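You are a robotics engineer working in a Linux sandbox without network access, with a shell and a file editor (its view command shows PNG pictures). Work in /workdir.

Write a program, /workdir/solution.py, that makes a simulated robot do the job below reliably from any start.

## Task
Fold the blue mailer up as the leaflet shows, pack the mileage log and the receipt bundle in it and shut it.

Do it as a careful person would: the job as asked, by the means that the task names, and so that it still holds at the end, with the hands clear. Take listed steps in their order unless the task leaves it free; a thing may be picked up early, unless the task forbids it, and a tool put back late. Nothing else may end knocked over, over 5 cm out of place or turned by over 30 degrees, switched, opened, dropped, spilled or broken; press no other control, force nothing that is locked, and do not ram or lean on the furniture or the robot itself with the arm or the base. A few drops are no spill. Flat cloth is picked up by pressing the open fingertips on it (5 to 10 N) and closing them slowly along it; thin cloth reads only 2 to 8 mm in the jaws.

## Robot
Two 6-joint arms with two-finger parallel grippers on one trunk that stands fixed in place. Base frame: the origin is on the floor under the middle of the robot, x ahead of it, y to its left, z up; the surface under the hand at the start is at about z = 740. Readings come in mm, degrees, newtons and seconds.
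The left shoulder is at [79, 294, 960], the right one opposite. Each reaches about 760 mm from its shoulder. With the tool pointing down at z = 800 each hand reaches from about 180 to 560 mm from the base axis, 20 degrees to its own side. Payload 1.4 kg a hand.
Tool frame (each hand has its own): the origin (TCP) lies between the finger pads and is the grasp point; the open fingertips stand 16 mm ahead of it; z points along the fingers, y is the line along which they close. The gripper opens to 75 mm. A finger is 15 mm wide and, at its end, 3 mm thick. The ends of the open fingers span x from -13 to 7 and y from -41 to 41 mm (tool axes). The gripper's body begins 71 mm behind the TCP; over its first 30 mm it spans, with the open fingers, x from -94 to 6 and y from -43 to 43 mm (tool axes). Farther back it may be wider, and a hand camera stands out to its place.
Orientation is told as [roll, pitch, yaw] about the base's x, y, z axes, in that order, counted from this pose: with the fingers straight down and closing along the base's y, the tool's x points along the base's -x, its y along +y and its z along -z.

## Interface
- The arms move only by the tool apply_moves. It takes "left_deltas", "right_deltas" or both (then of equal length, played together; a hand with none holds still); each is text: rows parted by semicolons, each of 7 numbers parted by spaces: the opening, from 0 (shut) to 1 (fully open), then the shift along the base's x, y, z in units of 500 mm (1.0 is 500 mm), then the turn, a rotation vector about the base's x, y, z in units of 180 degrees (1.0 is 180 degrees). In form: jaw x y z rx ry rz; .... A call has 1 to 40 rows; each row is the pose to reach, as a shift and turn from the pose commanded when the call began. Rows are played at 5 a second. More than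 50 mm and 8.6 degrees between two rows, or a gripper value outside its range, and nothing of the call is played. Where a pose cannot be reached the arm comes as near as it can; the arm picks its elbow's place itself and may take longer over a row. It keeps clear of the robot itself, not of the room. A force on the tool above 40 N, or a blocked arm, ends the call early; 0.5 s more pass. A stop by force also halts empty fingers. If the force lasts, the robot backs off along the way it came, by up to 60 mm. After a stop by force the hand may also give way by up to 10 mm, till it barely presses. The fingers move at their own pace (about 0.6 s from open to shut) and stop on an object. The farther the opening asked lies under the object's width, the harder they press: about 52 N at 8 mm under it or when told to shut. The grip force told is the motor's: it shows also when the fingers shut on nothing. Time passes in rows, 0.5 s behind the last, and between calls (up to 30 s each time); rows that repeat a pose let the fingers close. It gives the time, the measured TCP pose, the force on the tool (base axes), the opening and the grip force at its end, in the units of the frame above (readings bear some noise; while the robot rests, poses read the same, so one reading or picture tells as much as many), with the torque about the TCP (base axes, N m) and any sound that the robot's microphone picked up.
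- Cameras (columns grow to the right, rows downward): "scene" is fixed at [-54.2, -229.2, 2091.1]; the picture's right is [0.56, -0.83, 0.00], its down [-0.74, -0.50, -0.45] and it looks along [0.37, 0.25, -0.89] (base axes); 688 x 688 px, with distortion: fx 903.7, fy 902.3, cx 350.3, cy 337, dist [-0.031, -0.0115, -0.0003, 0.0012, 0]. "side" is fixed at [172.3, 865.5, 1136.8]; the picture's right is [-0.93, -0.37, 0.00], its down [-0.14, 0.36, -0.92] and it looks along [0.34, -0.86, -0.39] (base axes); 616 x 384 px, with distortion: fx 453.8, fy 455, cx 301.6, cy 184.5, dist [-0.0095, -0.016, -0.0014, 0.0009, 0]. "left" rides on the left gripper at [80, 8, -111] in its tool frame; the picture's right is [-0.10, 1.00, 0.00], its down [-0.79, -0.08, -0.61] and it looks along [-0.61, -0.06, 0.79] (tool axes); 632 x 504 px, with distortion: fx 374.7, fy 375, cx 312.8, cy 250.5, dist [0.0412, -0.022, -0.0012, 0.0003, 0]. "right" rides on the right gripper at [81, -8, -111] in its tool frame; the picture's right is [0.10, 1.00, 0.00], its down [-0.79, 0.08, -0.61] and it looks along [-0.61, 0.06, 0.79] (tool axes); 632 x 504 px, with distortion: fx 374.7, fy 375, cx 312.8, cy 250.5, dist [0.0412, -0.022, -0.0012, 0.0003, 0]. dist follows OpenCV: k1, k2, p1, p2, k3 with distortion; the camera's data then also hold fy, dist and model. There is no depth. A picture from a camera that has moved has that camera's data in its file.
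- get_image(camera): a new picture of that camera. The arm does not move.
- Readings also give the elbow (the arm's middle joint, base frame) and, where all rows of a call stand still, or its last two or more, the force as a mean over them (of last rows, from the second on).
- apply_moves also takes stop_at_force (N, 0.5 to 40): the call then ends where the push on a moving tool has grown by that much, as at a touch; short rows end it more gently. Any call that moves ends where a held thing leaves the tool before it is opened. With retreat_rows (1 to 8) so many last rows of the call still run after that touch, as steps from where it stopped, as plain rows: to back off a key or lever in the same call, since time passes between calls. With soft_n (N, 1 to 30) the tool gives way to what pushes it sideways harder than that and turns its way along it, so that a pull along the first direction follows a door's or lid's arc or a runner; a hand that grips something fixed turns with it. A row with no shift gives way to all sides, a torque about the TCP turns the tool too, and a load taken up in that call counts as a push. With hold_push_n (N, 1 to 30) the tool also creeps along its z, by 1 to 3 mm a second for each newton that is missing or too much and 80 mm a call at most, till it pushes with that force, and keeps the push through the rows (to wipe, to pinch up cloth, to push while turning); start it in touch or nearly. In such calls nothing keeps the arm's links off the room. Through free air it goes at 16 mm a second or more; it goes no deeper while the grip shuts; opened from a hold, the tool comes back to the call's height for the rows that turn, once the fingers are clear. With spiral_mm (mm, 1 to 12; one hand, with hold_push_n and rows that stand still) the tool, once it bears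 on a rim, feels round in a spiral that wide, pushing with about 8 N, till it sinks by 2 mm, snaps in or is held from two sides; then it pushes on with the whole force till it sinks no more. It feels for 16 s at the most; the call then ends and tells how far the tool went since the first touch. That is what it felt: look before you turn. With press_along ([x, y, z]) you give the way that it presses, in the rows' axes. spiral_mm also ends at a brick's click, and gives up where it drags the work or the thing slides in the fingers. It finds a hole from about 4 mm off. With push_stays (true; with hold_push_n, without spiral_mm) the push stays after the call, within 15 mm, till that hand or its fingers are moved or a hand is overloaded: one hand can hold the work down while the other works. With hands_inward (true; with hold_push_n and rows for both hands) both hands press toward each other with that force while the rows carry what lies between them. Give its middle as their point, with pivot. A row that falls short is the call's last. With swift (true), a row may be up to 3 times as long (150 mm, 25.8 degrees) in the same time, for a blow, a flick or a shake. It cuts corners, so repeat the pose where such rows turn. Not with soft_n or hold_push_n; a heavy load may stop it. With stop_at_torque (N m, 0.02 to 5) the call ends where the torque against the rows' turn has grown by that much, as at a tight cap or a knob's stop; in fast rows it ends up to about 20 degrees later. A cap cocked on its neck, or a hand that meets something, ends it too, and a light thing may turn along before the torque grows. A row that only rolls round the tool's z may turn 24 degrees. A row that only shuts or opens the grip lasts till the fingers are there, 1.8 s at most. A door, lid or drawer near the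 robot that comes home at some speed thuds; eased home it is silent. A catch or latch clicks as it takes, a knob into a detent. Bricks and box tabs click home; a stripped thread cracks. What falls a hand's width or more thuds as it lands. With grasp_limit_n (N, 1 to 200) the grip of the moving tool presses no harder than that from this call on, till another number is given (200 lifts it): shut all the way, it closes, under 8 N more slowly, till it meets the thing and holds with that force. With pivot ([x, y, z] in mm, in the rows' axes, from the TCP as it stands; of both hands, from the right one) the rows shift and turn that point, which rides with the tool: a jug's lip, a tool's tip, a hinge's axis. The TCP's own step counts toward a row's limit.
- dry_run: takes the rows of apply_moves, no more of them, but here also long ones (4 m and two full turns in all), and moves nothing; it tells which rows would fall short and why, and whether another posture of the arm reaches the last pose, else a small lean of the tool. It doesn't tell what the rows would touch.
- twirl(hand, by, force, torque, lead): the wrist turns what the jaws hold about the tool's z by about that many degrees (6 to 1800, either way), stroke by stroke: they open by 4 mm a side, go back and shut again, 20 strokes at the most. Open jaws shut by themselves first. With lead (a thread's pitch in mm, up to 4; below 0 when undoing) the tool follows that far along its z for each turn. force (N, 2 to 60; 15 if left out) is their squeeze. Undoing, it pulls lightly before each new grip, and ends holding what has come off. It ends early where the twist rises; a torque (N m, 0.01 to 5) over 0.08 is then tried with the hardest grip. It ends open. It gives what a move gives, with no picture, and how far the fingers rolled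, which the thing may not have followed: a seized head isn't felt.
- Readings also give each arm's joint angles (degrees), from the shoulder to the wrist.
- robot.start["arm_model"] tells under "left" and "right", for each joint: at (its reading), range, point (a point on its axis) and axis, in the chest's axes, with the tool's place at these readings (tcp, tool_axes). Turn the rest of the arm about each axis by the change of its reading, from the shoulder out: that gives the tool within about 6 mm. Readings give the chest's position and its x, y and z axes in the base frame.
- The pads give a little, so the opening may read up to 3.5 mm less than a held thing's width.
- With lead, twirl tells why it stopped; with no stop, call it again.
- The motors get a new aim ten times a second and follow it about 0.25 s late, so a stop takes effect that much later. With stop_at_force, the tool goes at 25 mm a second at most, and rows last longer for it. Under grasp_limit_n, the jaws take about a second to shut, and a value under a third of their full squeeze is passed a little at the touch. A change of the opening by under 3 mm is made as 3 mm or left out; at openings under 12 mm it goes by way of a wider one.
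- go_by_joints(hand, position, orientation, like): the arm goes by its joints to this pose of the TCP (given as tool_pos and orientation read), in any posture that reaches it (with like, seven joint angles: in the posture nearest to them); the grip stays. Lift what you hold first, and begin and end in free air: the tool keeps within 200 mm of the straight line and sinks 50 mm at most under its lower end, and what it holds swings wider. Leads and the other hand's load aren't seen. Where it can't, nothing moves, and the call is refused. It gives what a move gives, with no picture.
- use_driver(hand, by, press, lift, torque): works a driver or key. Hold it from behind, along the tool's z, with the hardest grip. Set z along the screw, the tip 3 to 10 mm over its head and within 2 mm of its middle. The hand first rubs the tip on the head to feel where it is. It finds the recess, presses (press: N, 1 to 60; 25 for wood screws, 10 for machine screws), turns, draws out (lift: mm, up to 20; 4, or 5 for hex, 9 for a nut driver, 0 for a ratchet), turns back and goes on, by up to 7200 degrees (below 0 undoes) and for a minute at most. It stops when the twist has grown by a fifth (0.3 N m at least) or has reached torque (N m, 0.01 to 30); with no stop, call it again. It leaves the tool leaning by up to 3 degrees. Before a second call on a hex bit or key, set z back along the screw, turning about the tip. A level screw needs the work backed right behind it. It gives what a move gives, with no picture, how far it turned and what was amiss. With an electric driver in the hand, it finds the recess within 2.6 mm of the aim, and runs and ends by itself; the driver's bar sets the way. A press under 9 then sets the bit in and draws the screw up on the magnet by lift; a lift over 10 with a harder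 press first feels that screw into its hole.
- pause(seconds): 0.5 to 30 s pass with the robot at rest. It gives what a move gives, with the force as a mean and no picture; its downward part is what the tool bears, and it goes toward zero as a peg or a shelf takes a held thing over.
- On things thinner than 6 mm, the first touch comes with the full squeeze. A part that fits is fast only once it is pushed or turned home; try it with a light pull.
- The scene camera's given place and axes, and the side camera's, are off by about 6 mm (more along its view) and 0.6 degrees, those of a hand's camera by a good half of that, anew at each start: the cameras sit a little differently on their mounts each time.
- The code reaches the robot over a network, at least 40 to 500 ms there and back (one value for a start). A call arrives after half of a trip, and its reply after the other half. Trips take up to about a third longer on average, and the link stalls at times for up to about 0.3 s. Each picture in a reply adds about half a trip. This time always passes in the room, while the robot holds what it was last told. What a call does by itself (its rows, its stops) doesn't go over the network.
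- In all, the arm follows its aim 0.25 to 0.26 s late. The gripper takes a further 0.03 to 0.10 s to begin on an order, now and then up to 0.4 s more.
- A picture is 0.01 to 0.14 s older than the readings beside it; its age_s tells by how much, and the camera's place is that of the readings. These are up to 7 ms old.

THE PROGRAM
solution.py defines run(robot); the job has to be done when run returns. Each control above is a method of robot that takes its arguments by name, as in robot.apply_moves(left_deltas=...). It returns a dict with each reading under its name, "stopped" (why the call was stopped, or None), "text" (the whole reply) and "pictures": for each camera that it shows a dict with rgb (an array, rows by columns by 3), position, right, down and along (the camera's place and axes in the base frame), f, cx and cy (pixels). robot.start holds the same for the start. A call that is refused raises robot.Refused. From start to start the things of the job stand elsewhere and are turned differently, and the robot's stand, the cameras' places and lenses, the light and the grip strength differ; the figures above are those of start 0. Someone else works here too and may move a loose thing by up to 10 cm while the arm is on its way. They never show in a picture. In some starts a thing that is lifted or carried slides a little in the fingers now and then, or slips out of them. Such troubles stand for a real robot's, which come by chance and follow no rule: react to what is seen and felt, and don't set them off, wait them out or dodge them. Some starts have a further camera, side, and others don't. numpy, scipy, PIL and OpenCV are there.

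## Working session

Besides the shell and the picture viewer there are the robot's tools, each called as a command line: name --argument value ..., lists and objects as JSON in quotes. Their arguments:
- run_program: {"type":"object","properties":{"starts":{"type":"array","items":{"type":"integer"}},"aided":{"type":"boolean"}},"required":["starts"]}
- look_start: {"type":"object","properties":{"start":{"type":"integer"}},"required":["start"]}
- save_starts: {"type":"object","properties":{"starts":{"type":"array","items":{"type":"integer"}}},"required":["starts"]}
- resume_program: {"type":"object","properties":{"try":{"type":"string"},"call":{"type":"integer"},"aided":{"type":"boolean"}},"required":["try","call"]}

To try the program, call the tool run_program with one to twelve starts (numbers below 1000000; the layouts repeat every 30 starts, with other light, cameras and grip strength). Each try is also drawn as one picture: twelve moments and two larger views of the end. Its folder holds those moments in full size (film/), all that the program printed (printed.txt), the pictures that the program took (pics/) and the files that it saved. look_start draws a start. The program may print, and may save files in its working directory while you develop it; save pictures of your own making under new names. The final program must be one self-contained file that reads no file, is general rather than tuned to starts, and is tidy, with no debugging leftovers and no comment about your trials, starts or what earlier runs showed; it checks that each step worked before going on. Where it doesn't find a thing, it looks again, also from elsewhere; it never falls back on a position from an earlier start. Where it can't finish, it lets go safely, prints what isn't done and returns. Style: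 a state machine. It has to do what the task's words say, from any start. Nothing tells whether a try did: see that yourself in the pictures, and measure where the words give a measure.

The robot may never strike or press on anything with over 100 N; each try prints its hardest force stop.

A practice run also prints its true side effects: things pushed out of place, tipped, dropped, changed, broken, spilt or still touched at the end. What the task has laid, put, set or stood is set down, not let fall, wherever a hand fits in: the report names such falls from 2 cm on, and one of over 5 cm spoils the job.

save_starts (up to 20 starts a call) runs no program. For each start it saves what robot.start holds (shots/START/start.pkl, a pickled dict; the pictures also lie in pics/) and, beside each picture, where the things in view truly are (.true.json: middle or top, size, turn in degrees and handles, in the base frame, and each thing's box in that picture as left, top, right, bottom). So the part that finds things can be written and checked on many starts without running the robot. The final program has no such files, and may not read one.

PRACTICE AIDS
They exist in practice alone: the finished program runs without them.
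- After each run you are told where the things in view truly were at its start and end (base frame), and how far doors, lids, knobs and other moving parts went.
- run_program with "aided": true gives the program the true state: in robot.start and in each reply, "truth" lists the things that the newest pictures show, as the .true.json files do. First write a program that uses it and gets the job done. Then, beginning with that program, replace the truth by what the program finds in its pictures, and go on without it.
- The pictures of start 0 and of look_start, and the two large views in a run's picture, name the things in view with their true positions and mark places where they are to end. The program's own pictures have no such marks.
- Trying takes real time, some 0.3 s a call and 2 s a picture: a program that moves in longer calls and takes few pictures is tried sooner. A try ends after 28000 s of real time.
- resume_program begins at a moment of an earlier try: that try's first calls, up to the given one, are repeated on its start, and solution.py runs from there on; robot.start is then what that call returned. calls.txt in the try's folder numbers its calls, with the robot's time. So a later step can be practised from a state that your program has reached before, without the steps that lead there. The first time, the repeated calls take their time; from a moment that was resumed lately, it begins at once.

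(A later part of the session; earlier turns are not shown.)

```bash
cd /workdir; ls; wc -l src/*.py dev/*.py; cat solution.py; cat dev/exp.py; cat dev/mk.py; cat lg
```

```text
dev
lg
pics
runs
shots
solution.py
src
start0
   159 src/a_geom.py
   146 src/b_mailer.py
   289 src/c_vision.py
    45 src/c_witems.py
   304 src/d_rig.py
   559 src/e_steps.py
   111 src/f_machine.py
    17 dev/avg.py
    13 dev/body.py
    36 dev/calfit.py
    40 dev/calfit2.py
    78 dev/clear.py
  1613 dev/core.py
    13 dev/dbg.py
    26 dev/design.py
    57 dev/dv.py
     8 dev/exp.py
    16 dev/exp_right.py
    54 dev/fake.py
    11 dev/fitk.py
    16 dev/it1.py
    11 dev/it2.py
    16 dev/lagfit.py
    24 dev/lagfit2.py
    13 dev/lagfit3.py
    16 dev/lay.py
    14 dev/ld1.py
     9 dev/ld2.py
    10 dev/ld3.py
    16 dev/ld4.py
   131 dev/lib.py
     3 dev/mk.py
    14 dev/o1.py
    27 dev/o2.py
    24 dev/o3.py
    27 dev/o4.py
     3 dev/o5.py
    31 dev/o6.py
    31 dev/o7.py
     4 dev/o8.py
     9 dev/opt.py
    28 dev/p1.py
    37 dev/p2.py
    10 dev/p3.py
    28 dev/p4.py
    20 dev/pk1.py
    17 dev/pk2.py
    14 dev/pp.py
    18 dev/rect.py
    25 dev/sheet.py
    17 dev/t1.py
     9 dev/t2.py
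    17 dev/t3.py
    16 dev/tips.py
    12 dev/top.py
    13 dev/top2.py
    66 dev/vis0.py
  4391 total
import sys; sys.path.insert(0,'/workdir/dev')
import exp
def run(robot):
    import io, contextlib, traceback
    with open('log.txt','w') as f, contextlib.redirect_stdout(f):
        try: exp.run(robot)
        except Exception: print(traceback.format_exc()[-700:])
from dv import *
def run(robot):
    g=Dev(robot)
    for state in g.STATES:
        try: getattr(g,state)()
        except Exception:
            g.snap('FAILED '+state,'scene','left','right'); raise
        g.snap(state,'scene'); g.save(state)
import glob
src=''.join(open(f).read() for f in sorted(glob.glob('/workdir/src/[a-z]_*.py')))
open('/workdir/dev/core.py','w').write(src)
#!/bin/bash
n=$(ls -d /workdir/runs/* | tail -1 | sed 's/.*runs\///; s/_.*//'); n=${1:-$n}
for d in /workdir/runs/${n}_*; do echo $d; grep -v '^CP' $d/log.txt | sed -E "${S:-s/^$//}" | cut -c1-${W:-210}; grep '^CP' $d/log.txt | awk '{printf "%s=%s ",$2,$4}'; echo; done
```

```bash
cd /workdir; cat src/a_geom.py src/b_mailer.py
```

```text
import functools
import itertools
import math
import re
from collections import namedtuple

import cv2
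import numpy as np
from numpy.linalg import inv, norm
from scipy.spatial import ConvexHull
from scipy.spatial.distance import cdist

TABLE = 740.0
HANDS = ('left', 'right')
OTHER = {'left': 'right', 'right': 'left'}
SIDE = {'left': 1, 'right': -1}
EX, EY, EZ = np.eye(3)


class Trouble(Exception):
    """A step did not work out."""


# ---------------------------------------------------------------- geometry (mm, degrees)

def sin(a):
    return math.sin(math.radians(a))


def cos(a):
    return math.cos(math.radians(a))


def unit(v):
    v = np.asarray(v, float)
    return v / norm(v, axis=-1, keepdims=True)


def rot(vector):
    return cv2.Rodrigues(np.radians(np.asarray(vector, float)))[0]


def rotvec(R):
    return np.degrees(cv2.Rodrigues(np.ascontiguousarray(R[:3, :3]))[0].ravel())


def frame(R=None, p=None):
    M = np.eye(4)
    if R is not None:
        M[:3, :3] = R
    if p is not None:
        M[:3, 3] = p
    return M


def about(point, vector):
    R = rot(vector)
    return frame(R, point - R @ point)


def put(M, points):
    return np.asarray(points, float) @ M[:3, :3].T + M[:3, 3]


def between(A, B, s):
    return frame(rot(s * rotvec(B[:3, :3] @ A[:3, :3].T)) @ A[:3, :3], A[:3, 3] + s * (B[:3, 3] - A[:3, 3]))


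def blend(table, key):
    """Interpolates between the rows of a table."""
    return np.array([np.interp(key, list(table), column) for column in zip(*table.values())])


def apart(A, B):
    return norm(A[:3, 3] - B[:3, 3]), norm(rotvec(A[:3, :3] @ B[:3, :3].T))


def heading(v):
    return math.degrees(math.atan2(v[1], v[0]))


def flat(x, y, yaw, z=TABLE):
    return frame(rot(EZ * yaw), [x, y, z])


def squared_up(R):
    u, _, vt = np.linalg.svd(R)
    return u @ vt


DOWN = np.diag([-1.0, 1.0, -1.0])


def from_rpy(rpy):
    return rot(EZ * rpy[2]) @ rot(EY * rpy[1]) @ rot(EX * rpy[0]) @ DOWN


def to_rpy(pose):
    R = pose[:3, :3] @ DOWN
    return [heading(R[2, [2, 1]]), -math.degrees(math.asin(R[2, 0])), heading(R[:, 0])]


# ---------------------------------------------------------------- arm

JOINTS = [0, 1, 3, 4, 5, 6]
SERVO_STIFFNESS = np.array([80, 80, 80, 10, 10, 10.0])  # N m per radian
TIP = np.array([1.0, 0.0, 16.0])


class Arm:
    """Kinematics of one arm as its motors read it."""

    def __init__(self, model, chest):
        self.at = np.array(model['at'], float)[JOINTS]
        self.limits = np.array(model['range'], float)[JOINTS]
        self.points = np.array(model['point'], float)[JOINTS] + chest
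        self.axes = unit(np.array(model['axis'], float)[JOINTS])
        self.tool = frame(squared_up(np.array(model['tool_axes'], float).T), np.array(model['tcp']) + chest)

    def chain(self, q):
        """Tool pose, and a point on and the direction of each joint's axis."""
        M, points, axes = np.eye(4), [], []
        for point, axis, turn in zip(self.points, self.axes, q - self.at):
            points.append(put(M, point))
            axes.append(M[:3, :3] @ axis)
            M = M @ about(point, axis * turn)
        return M @ self.tool, np.array(points), np.array(axes)

    def forward(self, q):
        return self.chain(q)[0]

    def solve(self, pose, near):
        """Joint angles for a pose, and what is left of the error."""
        best = self.descend(pose, near)
        for swing in (-60, 60):
            if best[1] > 0.5:
                best = min(best, self.descend(pose, np.array([near[0], 10, 120, swing, 45, 0])), key=lambda found: found[1])
        return best

    def descend(self, pose, q):
        for _ in range(40):
            M, points, axes = self.chain(q)
            error = np.r_[pose[:3, 3] - M[:3, 3], 200 * np.radians(rotvec(pose[:3, :3] @ M[:3, :3].T))]
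            if np.abs(error).max() < 0.03:
                break
            J = np.vstack([np.cross(axes, M[:3, 3] - points).T, 200 * axes.T])
            step = np.degrees(np.linalg.solve(J.T @ J + 25 * np.eye(6), J.T @ error))
            q = np.clip(q + step * min(1, 25 / np.abs(step).max()), *self.limits.T)
        return q, norm(error)

    def spare(self, q):
        """Degrees left to the nearest joint limit."""
        return np.minimum(q - self.limits[:, 0], self.limits[:, 1] - q).min()

    def give(self, q, force, at):
        """How far the soft joints give way while the tool's point `at` pushes with a force."""
        M, points, axes = self.chain(q)
        return np.degrees(np.cross(axes, put(M, at) - points) @ force / 1000 / SERVO_STIFFNESS)


# ---------------------------------------------------------------- mailer
# Its frame: origin under the middle of the base, x toward the lid, y to the left, z up.

CARD = 3.0
WALL_X, WALL_H = 46.5, 55.0
EAR_Y, OUTER_Y, TOP_Y, INNER_Y, STRIP_END = 79.9, 83.3, 138.3, 145.2, 198.0
LID_X, TUCK_X, WING_Y = 101.5, 191.0, 72.0

# hinge: a point of the crease; out: the way the panel runs from it; cuts: its cut edges, counterclockwise.
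Panel = namedtuple('Panel', 'parent hinge out outline cuts')


def both_sides(half):
    return [(x, -y) for x, y in half[::-1] if y] + half


def build_panels():
    panels = {}

    def add(name, parent, hinge, out, cuts, sx=1, sy=1):
        cuts = [np.array(cut, float)[::sx * sy] * [sx, sy] for cut in cuts[::sx * sy]]
        panels[name] = Panel(parent, np.array([hinge[0] * sx, hinge[1] * sy, CARD / 2]),
                             np.array([out[0] * sx, out[1] * sy, 0.0]), np.vstack(cuts), cuts)

    def corners(*points):
        return [[p] for p in points]

    add('base', None, (0, 0), (1, 0),
        corners((WALL_X, -OUTER_Y), (WALL_X, OUTER_Y), (-WALL_X, OUTER_Y), (-WALL_X, -OUTER_Y)))
    rim = both_sides([(90.7, 0), (91.5, 4.2), (93.8, 7.8), (97.3, 10.1), (101.5, 11), (101.5, EAR_Y)])
    add('front wall', 'base', (WALL_X, 0), (1, 0), [[(WALL_X, -EAR_Y)], rim, [(WALL_X, EAR_Y)]], sx=-1)
    add('back wall', 'base', (WALL_X, 0), (1, 0),
        corners((WALL_X, -EAR_Y), (LID_X, -EAR_Y), (LID_X, EAR_Y), (WALL_X, EAR_Y)))
    add('lid', 'back wall', (LID_X, 0), (1, 0),
        corners((LID_X, -WING_Y), (TUCK_X, -WING_Y), (TUCK_X, WING_Y), (LID_X, WING_Y)))
    add('tuck flap', 'lid', (TUCK_X, 0), (1, 0),
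        [both_sides([(241, 43), (238.7, 53), (233.5, 60.5), (226, 65.4), (217, 67), (TUCK_X, 67)])])
    ear = [(99.3, EAR_Y), (98.6, 97), (84, 122), (54, 122), (50, 118), (50, EAR_Y)]
    wing = [(185.3, WING_Y), (170, 117.5), (143, 117.5), (135, 112.5), (128, 107.5), (121, 101.8), (115.5, 96.3),
            (111, 90.5), (107.8, 85.5), (105.6, 79), (104.8, WING_Y)]
    for hand, s in SIDE.items():
        add(hand + ' front ear', 'front wall', (0, EAR_Y), (0, 1), [ear], sx=-1, sy=s)
        add(hand + ' back ear', 'back wall', (0, EAR_Y), (0, 1), [ear], sy=s)
        add(hand + ' lid wing', 'lid', (0, WING_Y), (0, 1), [wing], sy=s)
        add(hand + ' outer wall', 'base', (0, OUTER_Y), (0, 1),
            [[(48, OUTER_Y), (48, TOP_Y)], [(-48, TOP_Y), (-48, OUTER_Y)]], sy=s)
        add(hand + ' wall top', hand + ' outer wall', (0, TOP_Y), (0, 1),
            [[(44, TOP_Y), (44, INNER_Y)], [(-44, INNER_Y), (-44, TOP_Y)]], sy=s)
        add(hand + ' inner wall', hand + ' wall top', (0, INNER_Y), (0, 1),
            [[(44, INNER_Y), (41, STRIP_END), (11, STRIP_END)], [(-11, STRIP_END), (-41, STRIP_END), (-44, INNER_Y)]],
            sy=s)
    return panels


PANELS = build_panels()
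NAMES = list(PANELS)
CREASES = NAMES[1:]


def lineage(name):
    return [] if name == 'base' else lineage(PANELS[name].parent) + [name]


def unfolded(angles):
    """Each panel's pose in the mailer's frame, given the fold angles by name."""
    poses = {'base': np.eye(4)}
    for name in CREASES:
        panel = PANELS[name]
        poses[name] = poses[panel.parent] @ about(panel.hinge, np.cross(panel.out, EZ) * angles.get(name, 0))
    return poses


def edge_samples(spacing=4.0):
    """Points along all cut edges of the flat blank: panel number, place, outward direction."""
    which, places, outward = [], [], []
    slots = [np.array([(-11, s * 76.3 - 2.5), (-11, s * 76.3 + 2.5), (11, s * 76.3 + 2.5), (11, s * 76.3 - 2.5),
                       (-11, s * 76.3 - 2.5)]) for s in (1, -1)]
    for k, name in enumerate(NAMES):
        for cut in slots if name == 'base' else PANELS[name].cuts:
            for a, b in zip(cut, cut[1:]):
                n = max(1, int(norm(b - a) / spacing))
                for i in range(n):
                    which.append(k)
                    places.append([*(a + (b - a) * (i + 0.5) / n), CARD / 2])
                    outward.append(np.cross([*unit(b - a), 0], EZ))
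    return np.array(which), np.array(places), np.array(outward)


def panel_map():
    """The flat blank at two pixels a millimetre, each pixel holding its panel's number (255 outside)."""
    image = np.full((1000, 1000), 255, np.uint8)
    for k, name in enumerate(NAMES):
        cv2.fillPoly(image, [np.round((PANELS[name].outline + 250) * 2).astype(np.int32)], k)
    return image


EDGE_PANEL, EDGE_PLACE, EDGE_OUT = edge_samples()
PANEL_MAP = panel_map()
CARRIED = np.array([[crease in lineage(name) for crease in CREASES] for name in NAMES], int)


def panel_at(points):
    index = np.clip(np.round((points[..., :2] + 250) * 2), 0, 999).astype(int)
    return PANEL_MAP[index[..., 1], index[..., 0]]


def first_hit(poses, eye, targets):
    """For rays from the eye: the share of the way to each target at which they meet a panel, and which."""
    share, which = np.full(len(targets), np.inf), np.full(len(targets), -1)
    for k, name in enumerate(NAMES):
        back = inv(poses[name])
        start, way = put(back, eye), (targets - eye) @ back[:3, :3].T
        s = (CARD / 2 - start[2]) / np.where(np.abs(way[:, 2]) < 1e-6, 1e-6, way[:, 2])
        hit = (s > 0) & (s < share) & (panel_at(start + way * s[:, None]) == k)
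        share[hit], which[hit] = s[hit], k
    return share, which



def face_samples(step=10):
    places = np.mgrid[-100:241:step, -195:196:step].reshape(2, -1).T.astype(float)
    places = places[panel_at(places) != 255]
    return np.r_[panel_at(places), EDGE_PANEL[::2]], np.vstack([np.c_[places, [CARD / 2] * len(places)], EDGE_PLACE[::2]])


FACE_PANEL, FACE_PLACE = face_samples()


def card_points(angles):
    """Points all over the card, in the mailer's frame."""
    poses = np.array(list(unfolded(angles).values()))[FACE_PANEL]
    return np.einsum('nij,nj->ni', poses[:, :3, :3], FACE_PLACE) + poses[:, :3, 3]


def fold_axes(name, angle):
    """At a fold angle: the way the panel runs from its crease and the way it folds, in its parent's frame."""
    out = PANELS[name].out
    return out * cos(angle) + EZ * sin(angle), EZ * cos(angle) - out * sin(angle)


def crease_moment(name, angle):
    """N mm that it takes to fold a crease this far."""
    length = {'wall': 160 if 'outer' not in name and 'inner' not in name else 92, 'lid': 144, 'flap': 134, 'ear': 49,
              'wing': 80, 'top': 88}[name.split()[-1]]
    return 1.3 * length * max(0, min(1, angle / 15))
```

```bash
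cd /workdir; cat src/c_vision.py src/c_witems.py
```

```text
# ---------------------------------------------------------------- pictures

class Picture:
    def __init__(self, name, data):
        self.name, self.rgb = name, np.asarray(data['rgb'])
        self.pose = frame(squared_up(np.array([data['right'], data['down'], data['along']], float).T), data['position'])
        self.focal = np.array([data['f'], data.get('fy', data['f'])], float)
        self.centre = np.array([data['cx'], data['cy']], float)
        self.dist = np.array(data.get('dist', [0] * 5), float)
        r, g, b = np.moveaxis(self.rgb.astype(np.float32), 2, 0)
        light = 2 * b + g + r
        self.blue = cv2.GaussianBlur((2 * b - g - r - 0.04 * light) / (cv2.GaussianBlur(light, (0, 0), 3) + 40),
                                     (0, 0), 0.7)
        self.hidden = np.zeros(self.blue.shape, np.uint8)
        self.joints = self.mount = self.width = None

    def project(self, points):
        """Pixels of points given in the camera's own axes."""
        z = np.maximum(points[..., 2], 1e-3)
        x, y = points[..., 0] / z, points[..., 1] / z
        k1, k2, p1, p2, k3 = self.dist
        r2 = np.minimum(x * x + y * y, 2.0)
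        g = 1 + r2 * (k1 + r2 * (k2 + r2 * k3))
        return self.centre + self.focal * np.stack([x * g + 2 * p1 * x * y + p2 * (r2 + 2 * x * x),
                                                    y * g + 2 * p2 * x * y + p1 * (r2 + 2 * y * y)], -1)

    def shows(self, pixels, margin=4):
        h, w = self.blue.shape
        inside = np.all((pixels > margin) & (pixels < [w - 1 - margin, h - 1 - margin]), -1)
        index = np.clip(pixels, 0, [w - 1, h - 1]).astype(int)
        return inside & (self.hidden[index[..., 1], index[..., 0]] == 0)

    def hide(self, hulls, grow=15):
        """Marks what lies behind convex bodies, given in the camera's axes."""
        mask = np.zeros_like(self.hidden)
        for hull in hulls:
            if hull[:, 2].min() > 5:
                cv2.fillConvexPoly(mask, cv2.convexHull(np.clip(self.project(hull), -3e3, 3e3).astype(np.int32)), 1)
        self.hidden |= cv2.dilate(mask, np.ones((grow, grow), np.uint8))


def sample(image, pixels):
    pixels = pixels.astype(np.float32)
    return cv2.remap(image, pixels[..., 0], pixels[..., 1], cv2.INTER_LINEAR, borderMode=cv2.BORDER_REPLICATE)


def edge_response(image, pixels, normals, radius):
    """How much the image falls off across each edge at offsets from -radius to radius, and its value beyond."""
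    offsets = np.arange(-radius - 2, radius + 3.0)
    line = pixels[:, None] + normals[:, None] * offsets[:, None]
    along = (normals[:, ::-1] * [-2, 2])[:, None]
    profile = (sample(image, line - along) + sample(image, line) + sample(image, line + along)) / 3
    beyond = (profile[:, 3:-1] + profile[:, 4:]) / 2
    return (profile[:, :-4] + profile[:, 1:-3]) / 2 - beyond, np.minimum(profile[:, 3:-1], profile[:, 4:])


def find_edges(image, pixels, normals, radii):
    """Offset of the best step from blue to not blue along each normal, and whether there is one."""
    radius = int(radii.max()) + 1
    step, beyond = edge_response(image, pixels, normals, radius)
    far = np.arange(-radius, radius + 1) / radii[:, None]
    score = np.where((np.abs(far) <= 1) & (beyond < 0.16), np.minimum(step, 0.3) * (1 - 0.5 * far ** 2), 0)
    score[:, 1:-1] *= (step[:, 1:-1] >= step[:, :-2]) & (step[:, 1:-1] >= step[:, 2:])
    best, rows = score[:, 1:-1].argmax(1) + 1, np.arange(len(pixels))
    a, b, c = step[rows, best - 1], step[rows, best], step[rows, best + 1]
    return best - radius + np.clip(0.5 * (a - c) / np.minimum(a - 2 * b + c, -1e-6), -1, 1), score[rows, best] > 0.05


def hand_hulls(width):
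    """The fingers, their carriage, the motor and the camera as convex bodies in the tool's frame."""
    finger = [(6, 0, 16), (6, 2, 16), (-5, 0, 16), (-5, 2, 16), (6, 0, -58), (6, 24, -58), (-70, 0, -45), (-70, 18, -45),
              (-94, 0, -60), (-94, 24, -60)]

    def block(xs, ys, zs):
        return np.array([(x, y, z) for x in xs for y in ys for z in zs], float)

    half = max(43, width / 2 + 24)
    return [(np.array(finger, float) + [0, width / 2, 0]) * [1, s, 1] for s in (1, -1)] + [
        block((6, -94), (-half, half), (-58, -82)), block((-12, -76), (-32, 32), (-82, -200)),
        block((-12, 96), (-18, 18), (-98, -130))]


def find_fingertips(picture, camera):
    """Pairs of a fingertip (tool's frame) and its pixel, found by the finger's outline."""
    light = cv2.GaussianBlur(np.log(picture.rgb[..., 1:].astype(np.float32).sum(2) + 40), (0, 0), 0.8)
    found, back = [], inv(camera)
    shifts = np.stack(np.meshgrid(np.arange(-18, 18.1, 0.5), np.arange(-18, 18.1, 0.5)), -1).reshape(-1, 2)
    for s in (1, -1):
        corners = np.array([(5.5, 6.8, -7), (5.5, 1.7, 16), (5.5, 0, 16), (-4.5, 0, 16), (-19, 0, 1)])
        corners = (corners + [0, picture.width / 2, 0]) * [1, s, 1]
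        outline = picture.project(put(back, corners))
        score = 0
        for a, b, n in zip(outline, outline[1:], (8, 3, 4, 4)):
            normal = unit((b - a)[::-1] * [-s, s])
            at = shifts[:, None] + a + (b - a) * ((np.arange(n) + 0.5) / n)[:, None]
            score = score + np.clip(sample(light, at + 1.2 * normal) - sample(light, at - 1.2 * normal), -0.1, 0.6).sum(1)
        if score.max() > 3.5:
            found.append((corners[2], outline[2] + shifts[score.argmax()]))
    return found


def find_blank(picture, camera, xs, ys, yaws):
    """Best place (x, y, yaw) of the flat blank's outline on the blue in a picture, and how well it fits."""
    step, pad = 4.0, 64
    grid = np.stack(np.meshgrid(np.arange(xs[0] - pad * step, xs[1] + pad * step + 1, step),
                                np.arange(ys[0] - pad * step, ys[1] + pad * step + 1, step), indexing='ij'), -1)
    seen = put(inv(camera), np.dstack([grid, np.full(grid.shape[:2], TABLE + CARD)]))
    pixels = picture.project(seen)
    r, g, b = np.moveaxis(sample(cv2.GaussianBlur(picture.rgb, (0, 0), 1), pixels).astype(np.float32), 2, 0)
    known = picture.shows(pixels) & (seen[..., 2] > 20)
    blue = known & (sample(picture.blue, pixels) > 0.14) & (b > 50)
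    green = known & ~blue & (g > r + 0.08 * g) & (g > 0.93 * b) & (g > 30)
    local = np.stack(np.meshgrid(*[np.arange(-pad, pad + 1) * step] * 2, indexing='ij'), -1)
    best = (-np.inf, None)
    for yaw in yaws:
        inside = (panel_at(local @ rot(EZ * yaw)[:2, :2]) != 255).astype(np.uint8)
        rim = cv2.dilate(inside, np.ones((9, 9), np.uint8)) - inside
        score = cv2.matchTemplate(blue.astype(np.float32) - green, inside.astype(np.float32) - rim, cv2.TM_CCORR)
        i, j = np.unravel_index(score.argmax(), score.shape)
        if score[i, j] / inside.sum() > best[0]:
            best = (score[i, j] / inside.sum(), flat(xs[0] + i * step, ys[0] + j * step, yaw))
    return best[1], best[0]


# ---------------------------------------------------------------- what the robot believes

Edges = namedtuple('Edges', 'panel world pixels normals gradient')


class Belief:
    """A Kalman filter over the arms' and cameras' errors, the mailer's place and its fold angles."""

    OFFSETS = {'left': slice(0, 6), 'right': slice(15, 21)}
    FOOT = {'left': slice(6, 9), 'right': slice(21, 24)}
    MOUNT = {'left': slice(9, 15), 'right': slice(24, 30), 'scene': slice(30, 36)}
    PLACE, FOLDS = slice(36, 42), slice(42, 42 + len(CREASES))

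    def __init__(self, arms):
        self.arms = arms
        per_arm = [2.2] * 6 + [3] * 3 + [3, 3, 8] + [0.3] * 3
        spread = np.array(per_arm * 2 + [6, 6, 18, 0.5, 0.5, 0.5] + [1] * 6 + [0.1] * len(CREASES))
        self.x, self.cov = np.zeros(len(spread)), np.diag(spread ** 2.0)
        self.anchor, self.root, self.last_joints = np.eye(4), 'base', {}

    def root_pose(self):
        change = self.x[self.PLACE]
        return frame(rot(change[3:]) @ self.anchor[:3, :3], self.anchor[:3, 3] + change[:3])

    def mailer(self):
        return self.root_pose() @ inv(unfolded(self.angles())[self.root])

    def put_root(self, pose, spread=None):
        self.anchor, self.x[self.PLACE] = pose, 0
        if spread is not None:
            self.cov[self.PLACE], self.cov[:, self.PLACE] = 0, 0
            self.loosen(self.PLACE, spread)

    def hang_from(self, name):
        """From now on the other panels' places follow from this one's."""
        self.put_root(self.mailer() @ unfolded(self.angles())[name])
        self.root = name

    def lay_mailer(self, shift, turn, pose=None):
        """The mailer lies on the table, about where it was believed to be."""
        pose, self.root = self.mailer() if pose is None else pose, 'base'
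        self.put_root(flat(*pose[:2, 3], heading(pose[:3, 0])), [shift, shift, 0.05, 0.05, 0.05, turn])

    def angles(self):
        return dict(zip(CREASES, self.x[self.FOLDS]))

    def angle(self, name):
        return self.x[self.FOLDS][CREASES.index(name)]

    def spread(self, name):
        return math.sqrt(np.diag(self.cov)[self.FOLDS][CREASES.index(name)])

    def expect(self, name, angle, spread):
        i = self.FOLDS.start + CREASES.index(name)
        self.x[i], self.cov[i], self.cov[:, i] = angle, 0, 0
        self.cov[i, i] = spread ** 2

    def loosen(self, part, spread):
        self.cov[part, part] += np.diag(np.square(spread))

    def tool(self, hand, joints):
        return frame(p=self.x[self.FOOT[hand]]) @ self.arms[hand].forward(joints + self.x[self.OFFSETS[hand]])

    def joints_for(self, hand, pose, near):
        offsets = self.x[self.OFFSETS[hand]]
        q, error = self.arms[hand].solve(frame(p=-self.x[self.FOOT[hand]]) @ pose, near + offsets)
        return q - offsets, error

    def mount_error(self, name):
        error = self.x[self.MOUNT[name]]
        return frame(rot(error[3:]), error[:3])

    def camera(self, picture):
        if picture.name in HANDS:
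            return self.tool(picture.name, picture.joints) @ picture.mount @ self.mount_error(picture.name)
        return picture.pose @ self.mount_error(picture.name)

    def update(self, J, residual, noise):
        gain = self.cov @ J.T @ inv(J @ self.cov @ J.T + np.eye(len(J)) * noise ** 2)
        self.x = self.x + gain @ residual
        self.cov = self.cov - gain @ J @ self.cov

    def see_fingertips(self, picture):
        part = self.MOUNT[picture.name]
        for tip, pixel in find_fingertips(picture, picture.mount @ self.mount_error(picture.name)):
            def shown(error):
                return picture.project(put(inv(picture.mount @ frame(rot(error[3:]), error[:3])), tip))
            J, error = np.zeros((2, len(self.x))), self.x[part]
            J[:, part] = np.array([(shown(error + 0.01 * e) - shown(error)) / 0.01 for e in np.eye(6)]).T
            miss = pixel - shown(error)
            if miss @ inv(J @ self.cov @ J.T + np.eye(2)) @ miss < 16:
                self.update(J, miss, 1.0)

    def edges(self, picture, camera, mailer, angles):
        """The cut edges that should show as the end of a blue face."""
        poses = {name: mailer @ pose for name, pose in unfolded(angles).items()}
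        stack, eye = np.array([poses[name] for name in NAMES])[EDGE_PANEL], camera[:3, 3]
        middle = np.einsum('nij,nj->ni', stack[:, :3, :3], EDGE_PLACE) + stack[:, :3, 3]
        out = np.einsum('nij,nj->ni', stack[:, :3, :3], EDGE_OUT)
        sight = unit(eye - middle)
        facing = np.sum(stack[:, :3, 2] * sight, 1)
        face = stack[:, :3, 2] * np.sign(facing)[:, None]
        world, back = middle + face * CARD / 2, inv(camera)
        local = put(back, world)
        pixels = picture.project(local)
        motion = np.stack([picture.project(local + 0.1 * back[:3, k]) - pixels for k in range(3)], -1) / 0.1
        along = np.einsum('nij,nj->ni', motion, np.cross(face, out))
        normals = unit(along[:, ::-1] * [-1, 1] + 1e-9)
        gradient = np.einsum('ni,nij->nj', normals, motion)
        sign = np.sign(np.sum(gradient * out, 1))[:, None]
        normals, gradient = normals * sign, gradient * sign
        cut_shows = -CARD * np.sum(gradient * face, 1) > 2
        clear = first_hit(poses, eye, middle - 1.5 * out)[1] == EDGE_PANEL
        share, _ = first_hit(poses, eye, world + 4 * unit(gradient))
        ok = clear & (np.isinf(share) | cut_shows & (share > 1.02)) & (np.abs(facing) > 0.15)
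        ok &= (local[:, 2] > 30) & picture.shows(pixels)
        return Edges(EDGE_PANEL[ok], world[ok], pixels[ok], normals[ok], gradient[ok]), poses

    def edge_jacobian(self, picture, camera, edges, poses):
        """How far each edge moves along its normal, in pixels, with each part of the state."""
        J = np.zeros((len(edges.panel), len(self.x)))

        def turning(points, axes):
            return np.radians(np.einsum('nk,njk->nj', edges.gradient, np.cross(axes, edges.world[:, None] - points)))

        J[:, self.MOUNT[picture.name]] = -np.c_[edges.gradient @ camera[:3, :3], turning(camera[:3, 3], camera[:3, :3].T)]
        if picture.name in HANDS:
            _, points, axes = self.arms[picture.name].chain(picture.joints + self.x[self.OFFSETS[picture.name]])
            J[:, self.OFFSETS[picture.name]] = -turning(points, axes)
            J[:, self.FOOT[picture.name]] = -edges.gradient
        J[:, self.PLACE] = np.c_[edges.gradient, turning(poses[self.root][:3, 3], np.eye(3))]
        hinges = np.array([put(poses[name], PANELS[name].hinge) for name in CREASES])
        axes = np.array([poses[name][:3, :3] @ np.cross(PANELS[name].out, EZ) for name in CREASES])
        J[:, self.FOLDS] = turning(hinges, axes) * (CARRIED[edges.panel] - CARRIED[NAMES.index(self.root)])
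        return J

    def see_mailer(self, picture, reach=30, prior=None):
        """Fits the mailer's edges to a picture. Returns per panel how many edge points were due and were met."""
        if picture.name in HANDS:
            moved = np.abs(picture.joints - self.last_joints.get(picture.name, picture.joints))
            self.loosen(self.OFFSETS[picture.name], 0.04 + 0.15 * np.tanh(moved / 15))
            self.last_joints[picture.name] = picture.joints
        prior, weight, cov = (self.x if prior is None else prior), inv(self.cov), self.cov
        for limit in reach * np.array([1, 0.8, 0.6, 0.45, 0.3, 0.2, 0.15, 0.1, 0.1]):
            camera = self.camera(picture)
            edges, poses = self.edges(picture, camera, self.mailer(), self.angles())
            if len(edges.panel) < 10:
                self.x = prior
                return np.zeros(len(NAMES)), np.zeros(len(NAMES))
            J = self.edge_jacobian(picture, camera, edges, poses)
            radii = np.clip(2.5 * np.sqrt(np.sum(J @ self.cov * J, 1)), 4, max(limit, 4))
            offsets, found = find_edges(picture.blue, edges.pixels, edges.normals, radii)
            found &= picture.shows(edges.pixels + offsets[:, None] * edges.normals)
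            step, scale = np.zeros(len(prior)), np.maximum(1, radii / 5)
            for _ in range(4):
                w = found / (1 + ((offsets - J @ step) / scale) ** 2) / (1.5 * scale) ** 2
                cov = inv(weight + J.T @ (J * w[:, None]))
                step = cov @ (J.T @ (w * offsets) + weight @ (prior - self.x))
            self.x = self.x + step
        self.cov = (cov + cov.T) / 2
        self.put_root(self.root_pose())
        met = found & (np.abs(offsets - J @ step) < 2)
        return np.bincount(edges.panel, minlength=len(NAMES)), np.bincount(edges.panel[met], minlength=len(NAMES))



# ---------------------------------------------------------------- the things to pack

THICK, TRAY = 16.0, 4.0
BRIGHT, GREEN, YELLOW = np.array([[1, 1, 1], [-3, 3, 0], [3, 0, -3]]) / 3
# marks: (a colour that falls off across a line of the top face, by about how much, a point, the way across, half its length)
Item = namedtuple('Item', 'name length breadth marks')
ITEMS = [
    Item('mileage log', 112, 52,
         [(GREEN, 0.35, (u, s * 26), (0, s), 16) for u in (-39, -6, 27) for s in (1, -1)]
         + [(GREEN, 0.35, (u, v), (np.sign(u), 0), 11) for u in (-56, 44) for v in (-13, 13)]
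         + [(BRIGHT, 0.3, (u, 0), (np.sign(50 - u), 0), 22) for u in (44, 56)]),
    Item('receipt bundle', 100, 50,
         [(BRIGHT, 0.3, (u, s * 25), (0, s), 16) for u in (-33, 33) for s in (1, -1)]
         + [(BRIGHT, 0.3, (s * 50, v), (s, 0), 11) for v in (-13, 13) for s in (1, -1)]
         + [(YELLOW, 0.2, (s * 16, v), (s, 0), 11) for v in (-13, 13) for s in (1, -1)])]


def find_item(picture, camera, item, middle, reach, top=TABLE + TRAY + THICK):
    """Best pose of an item's underside near a place, and how well its marks show there (1 at best)."""
    step, border = max(2, reach / 80), 70
    n, m = int((reach + border) / step), int(border / step)
    offsets = np.stack(np.meshgrid(*[np.arange(-n, n + 1) * step] * 2, [0], indexing='ij'), -1)[:, :, 0]
    seen = put(inv(camera), offsets + [*middle[:2], top])
    pixels = picture.project(seen)
    view = np.log(sample(cv2.GaussianBlur(picture.rgb, (0, 0), 0.8), pixels).astype(np.float32) + 12)
    view = np.dstack([view, picture.shows(pixels) & (seen[..., 2] > 20)]).astype(np.float32)
    best = (-np.inf, None)
    for yaw in range(0, 360, 4):
        turned = cv2.warpAffine(view, cv2.getRotationMatrix2D((n, n), -yaw, 1), view.shape[:2])
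        score, means = 0, {}
        for colour, fall, point, across, half in item.marks:
            size = tuple(int((7 if c else 2 * half) / step) | 1 for c in across[::-1])
            if size not in means:
                means[size] = cv2.blur(turned, size)
            inner, outer = (means[size][m + i:i - m, m + j:j - m] for i, j in
                            np.round((np.array(point) + np.outer([-4, 4], across)) / step).astype(int))
            known = np.minimum(inner[..., 3], outer[..., 3]) > 0.9
            shown = np.tanh((inner - outer)[..., :3] @ colour.astype(np.float32) / fall)
            score = score + known * np.clip(2.5 * shown - 0.6, -0.8, shown.clip(0)) / len(item.marks)
        i, j = np.unravel_index(score.argmax(), score.shape)
        if score[i, j] > best[0]:
            best = (score[i, j], flat(*middle[:2], yaw, top - THICK) @ frame(p=offsets[i + m, j + m]))
    return best[1], best[0]
```

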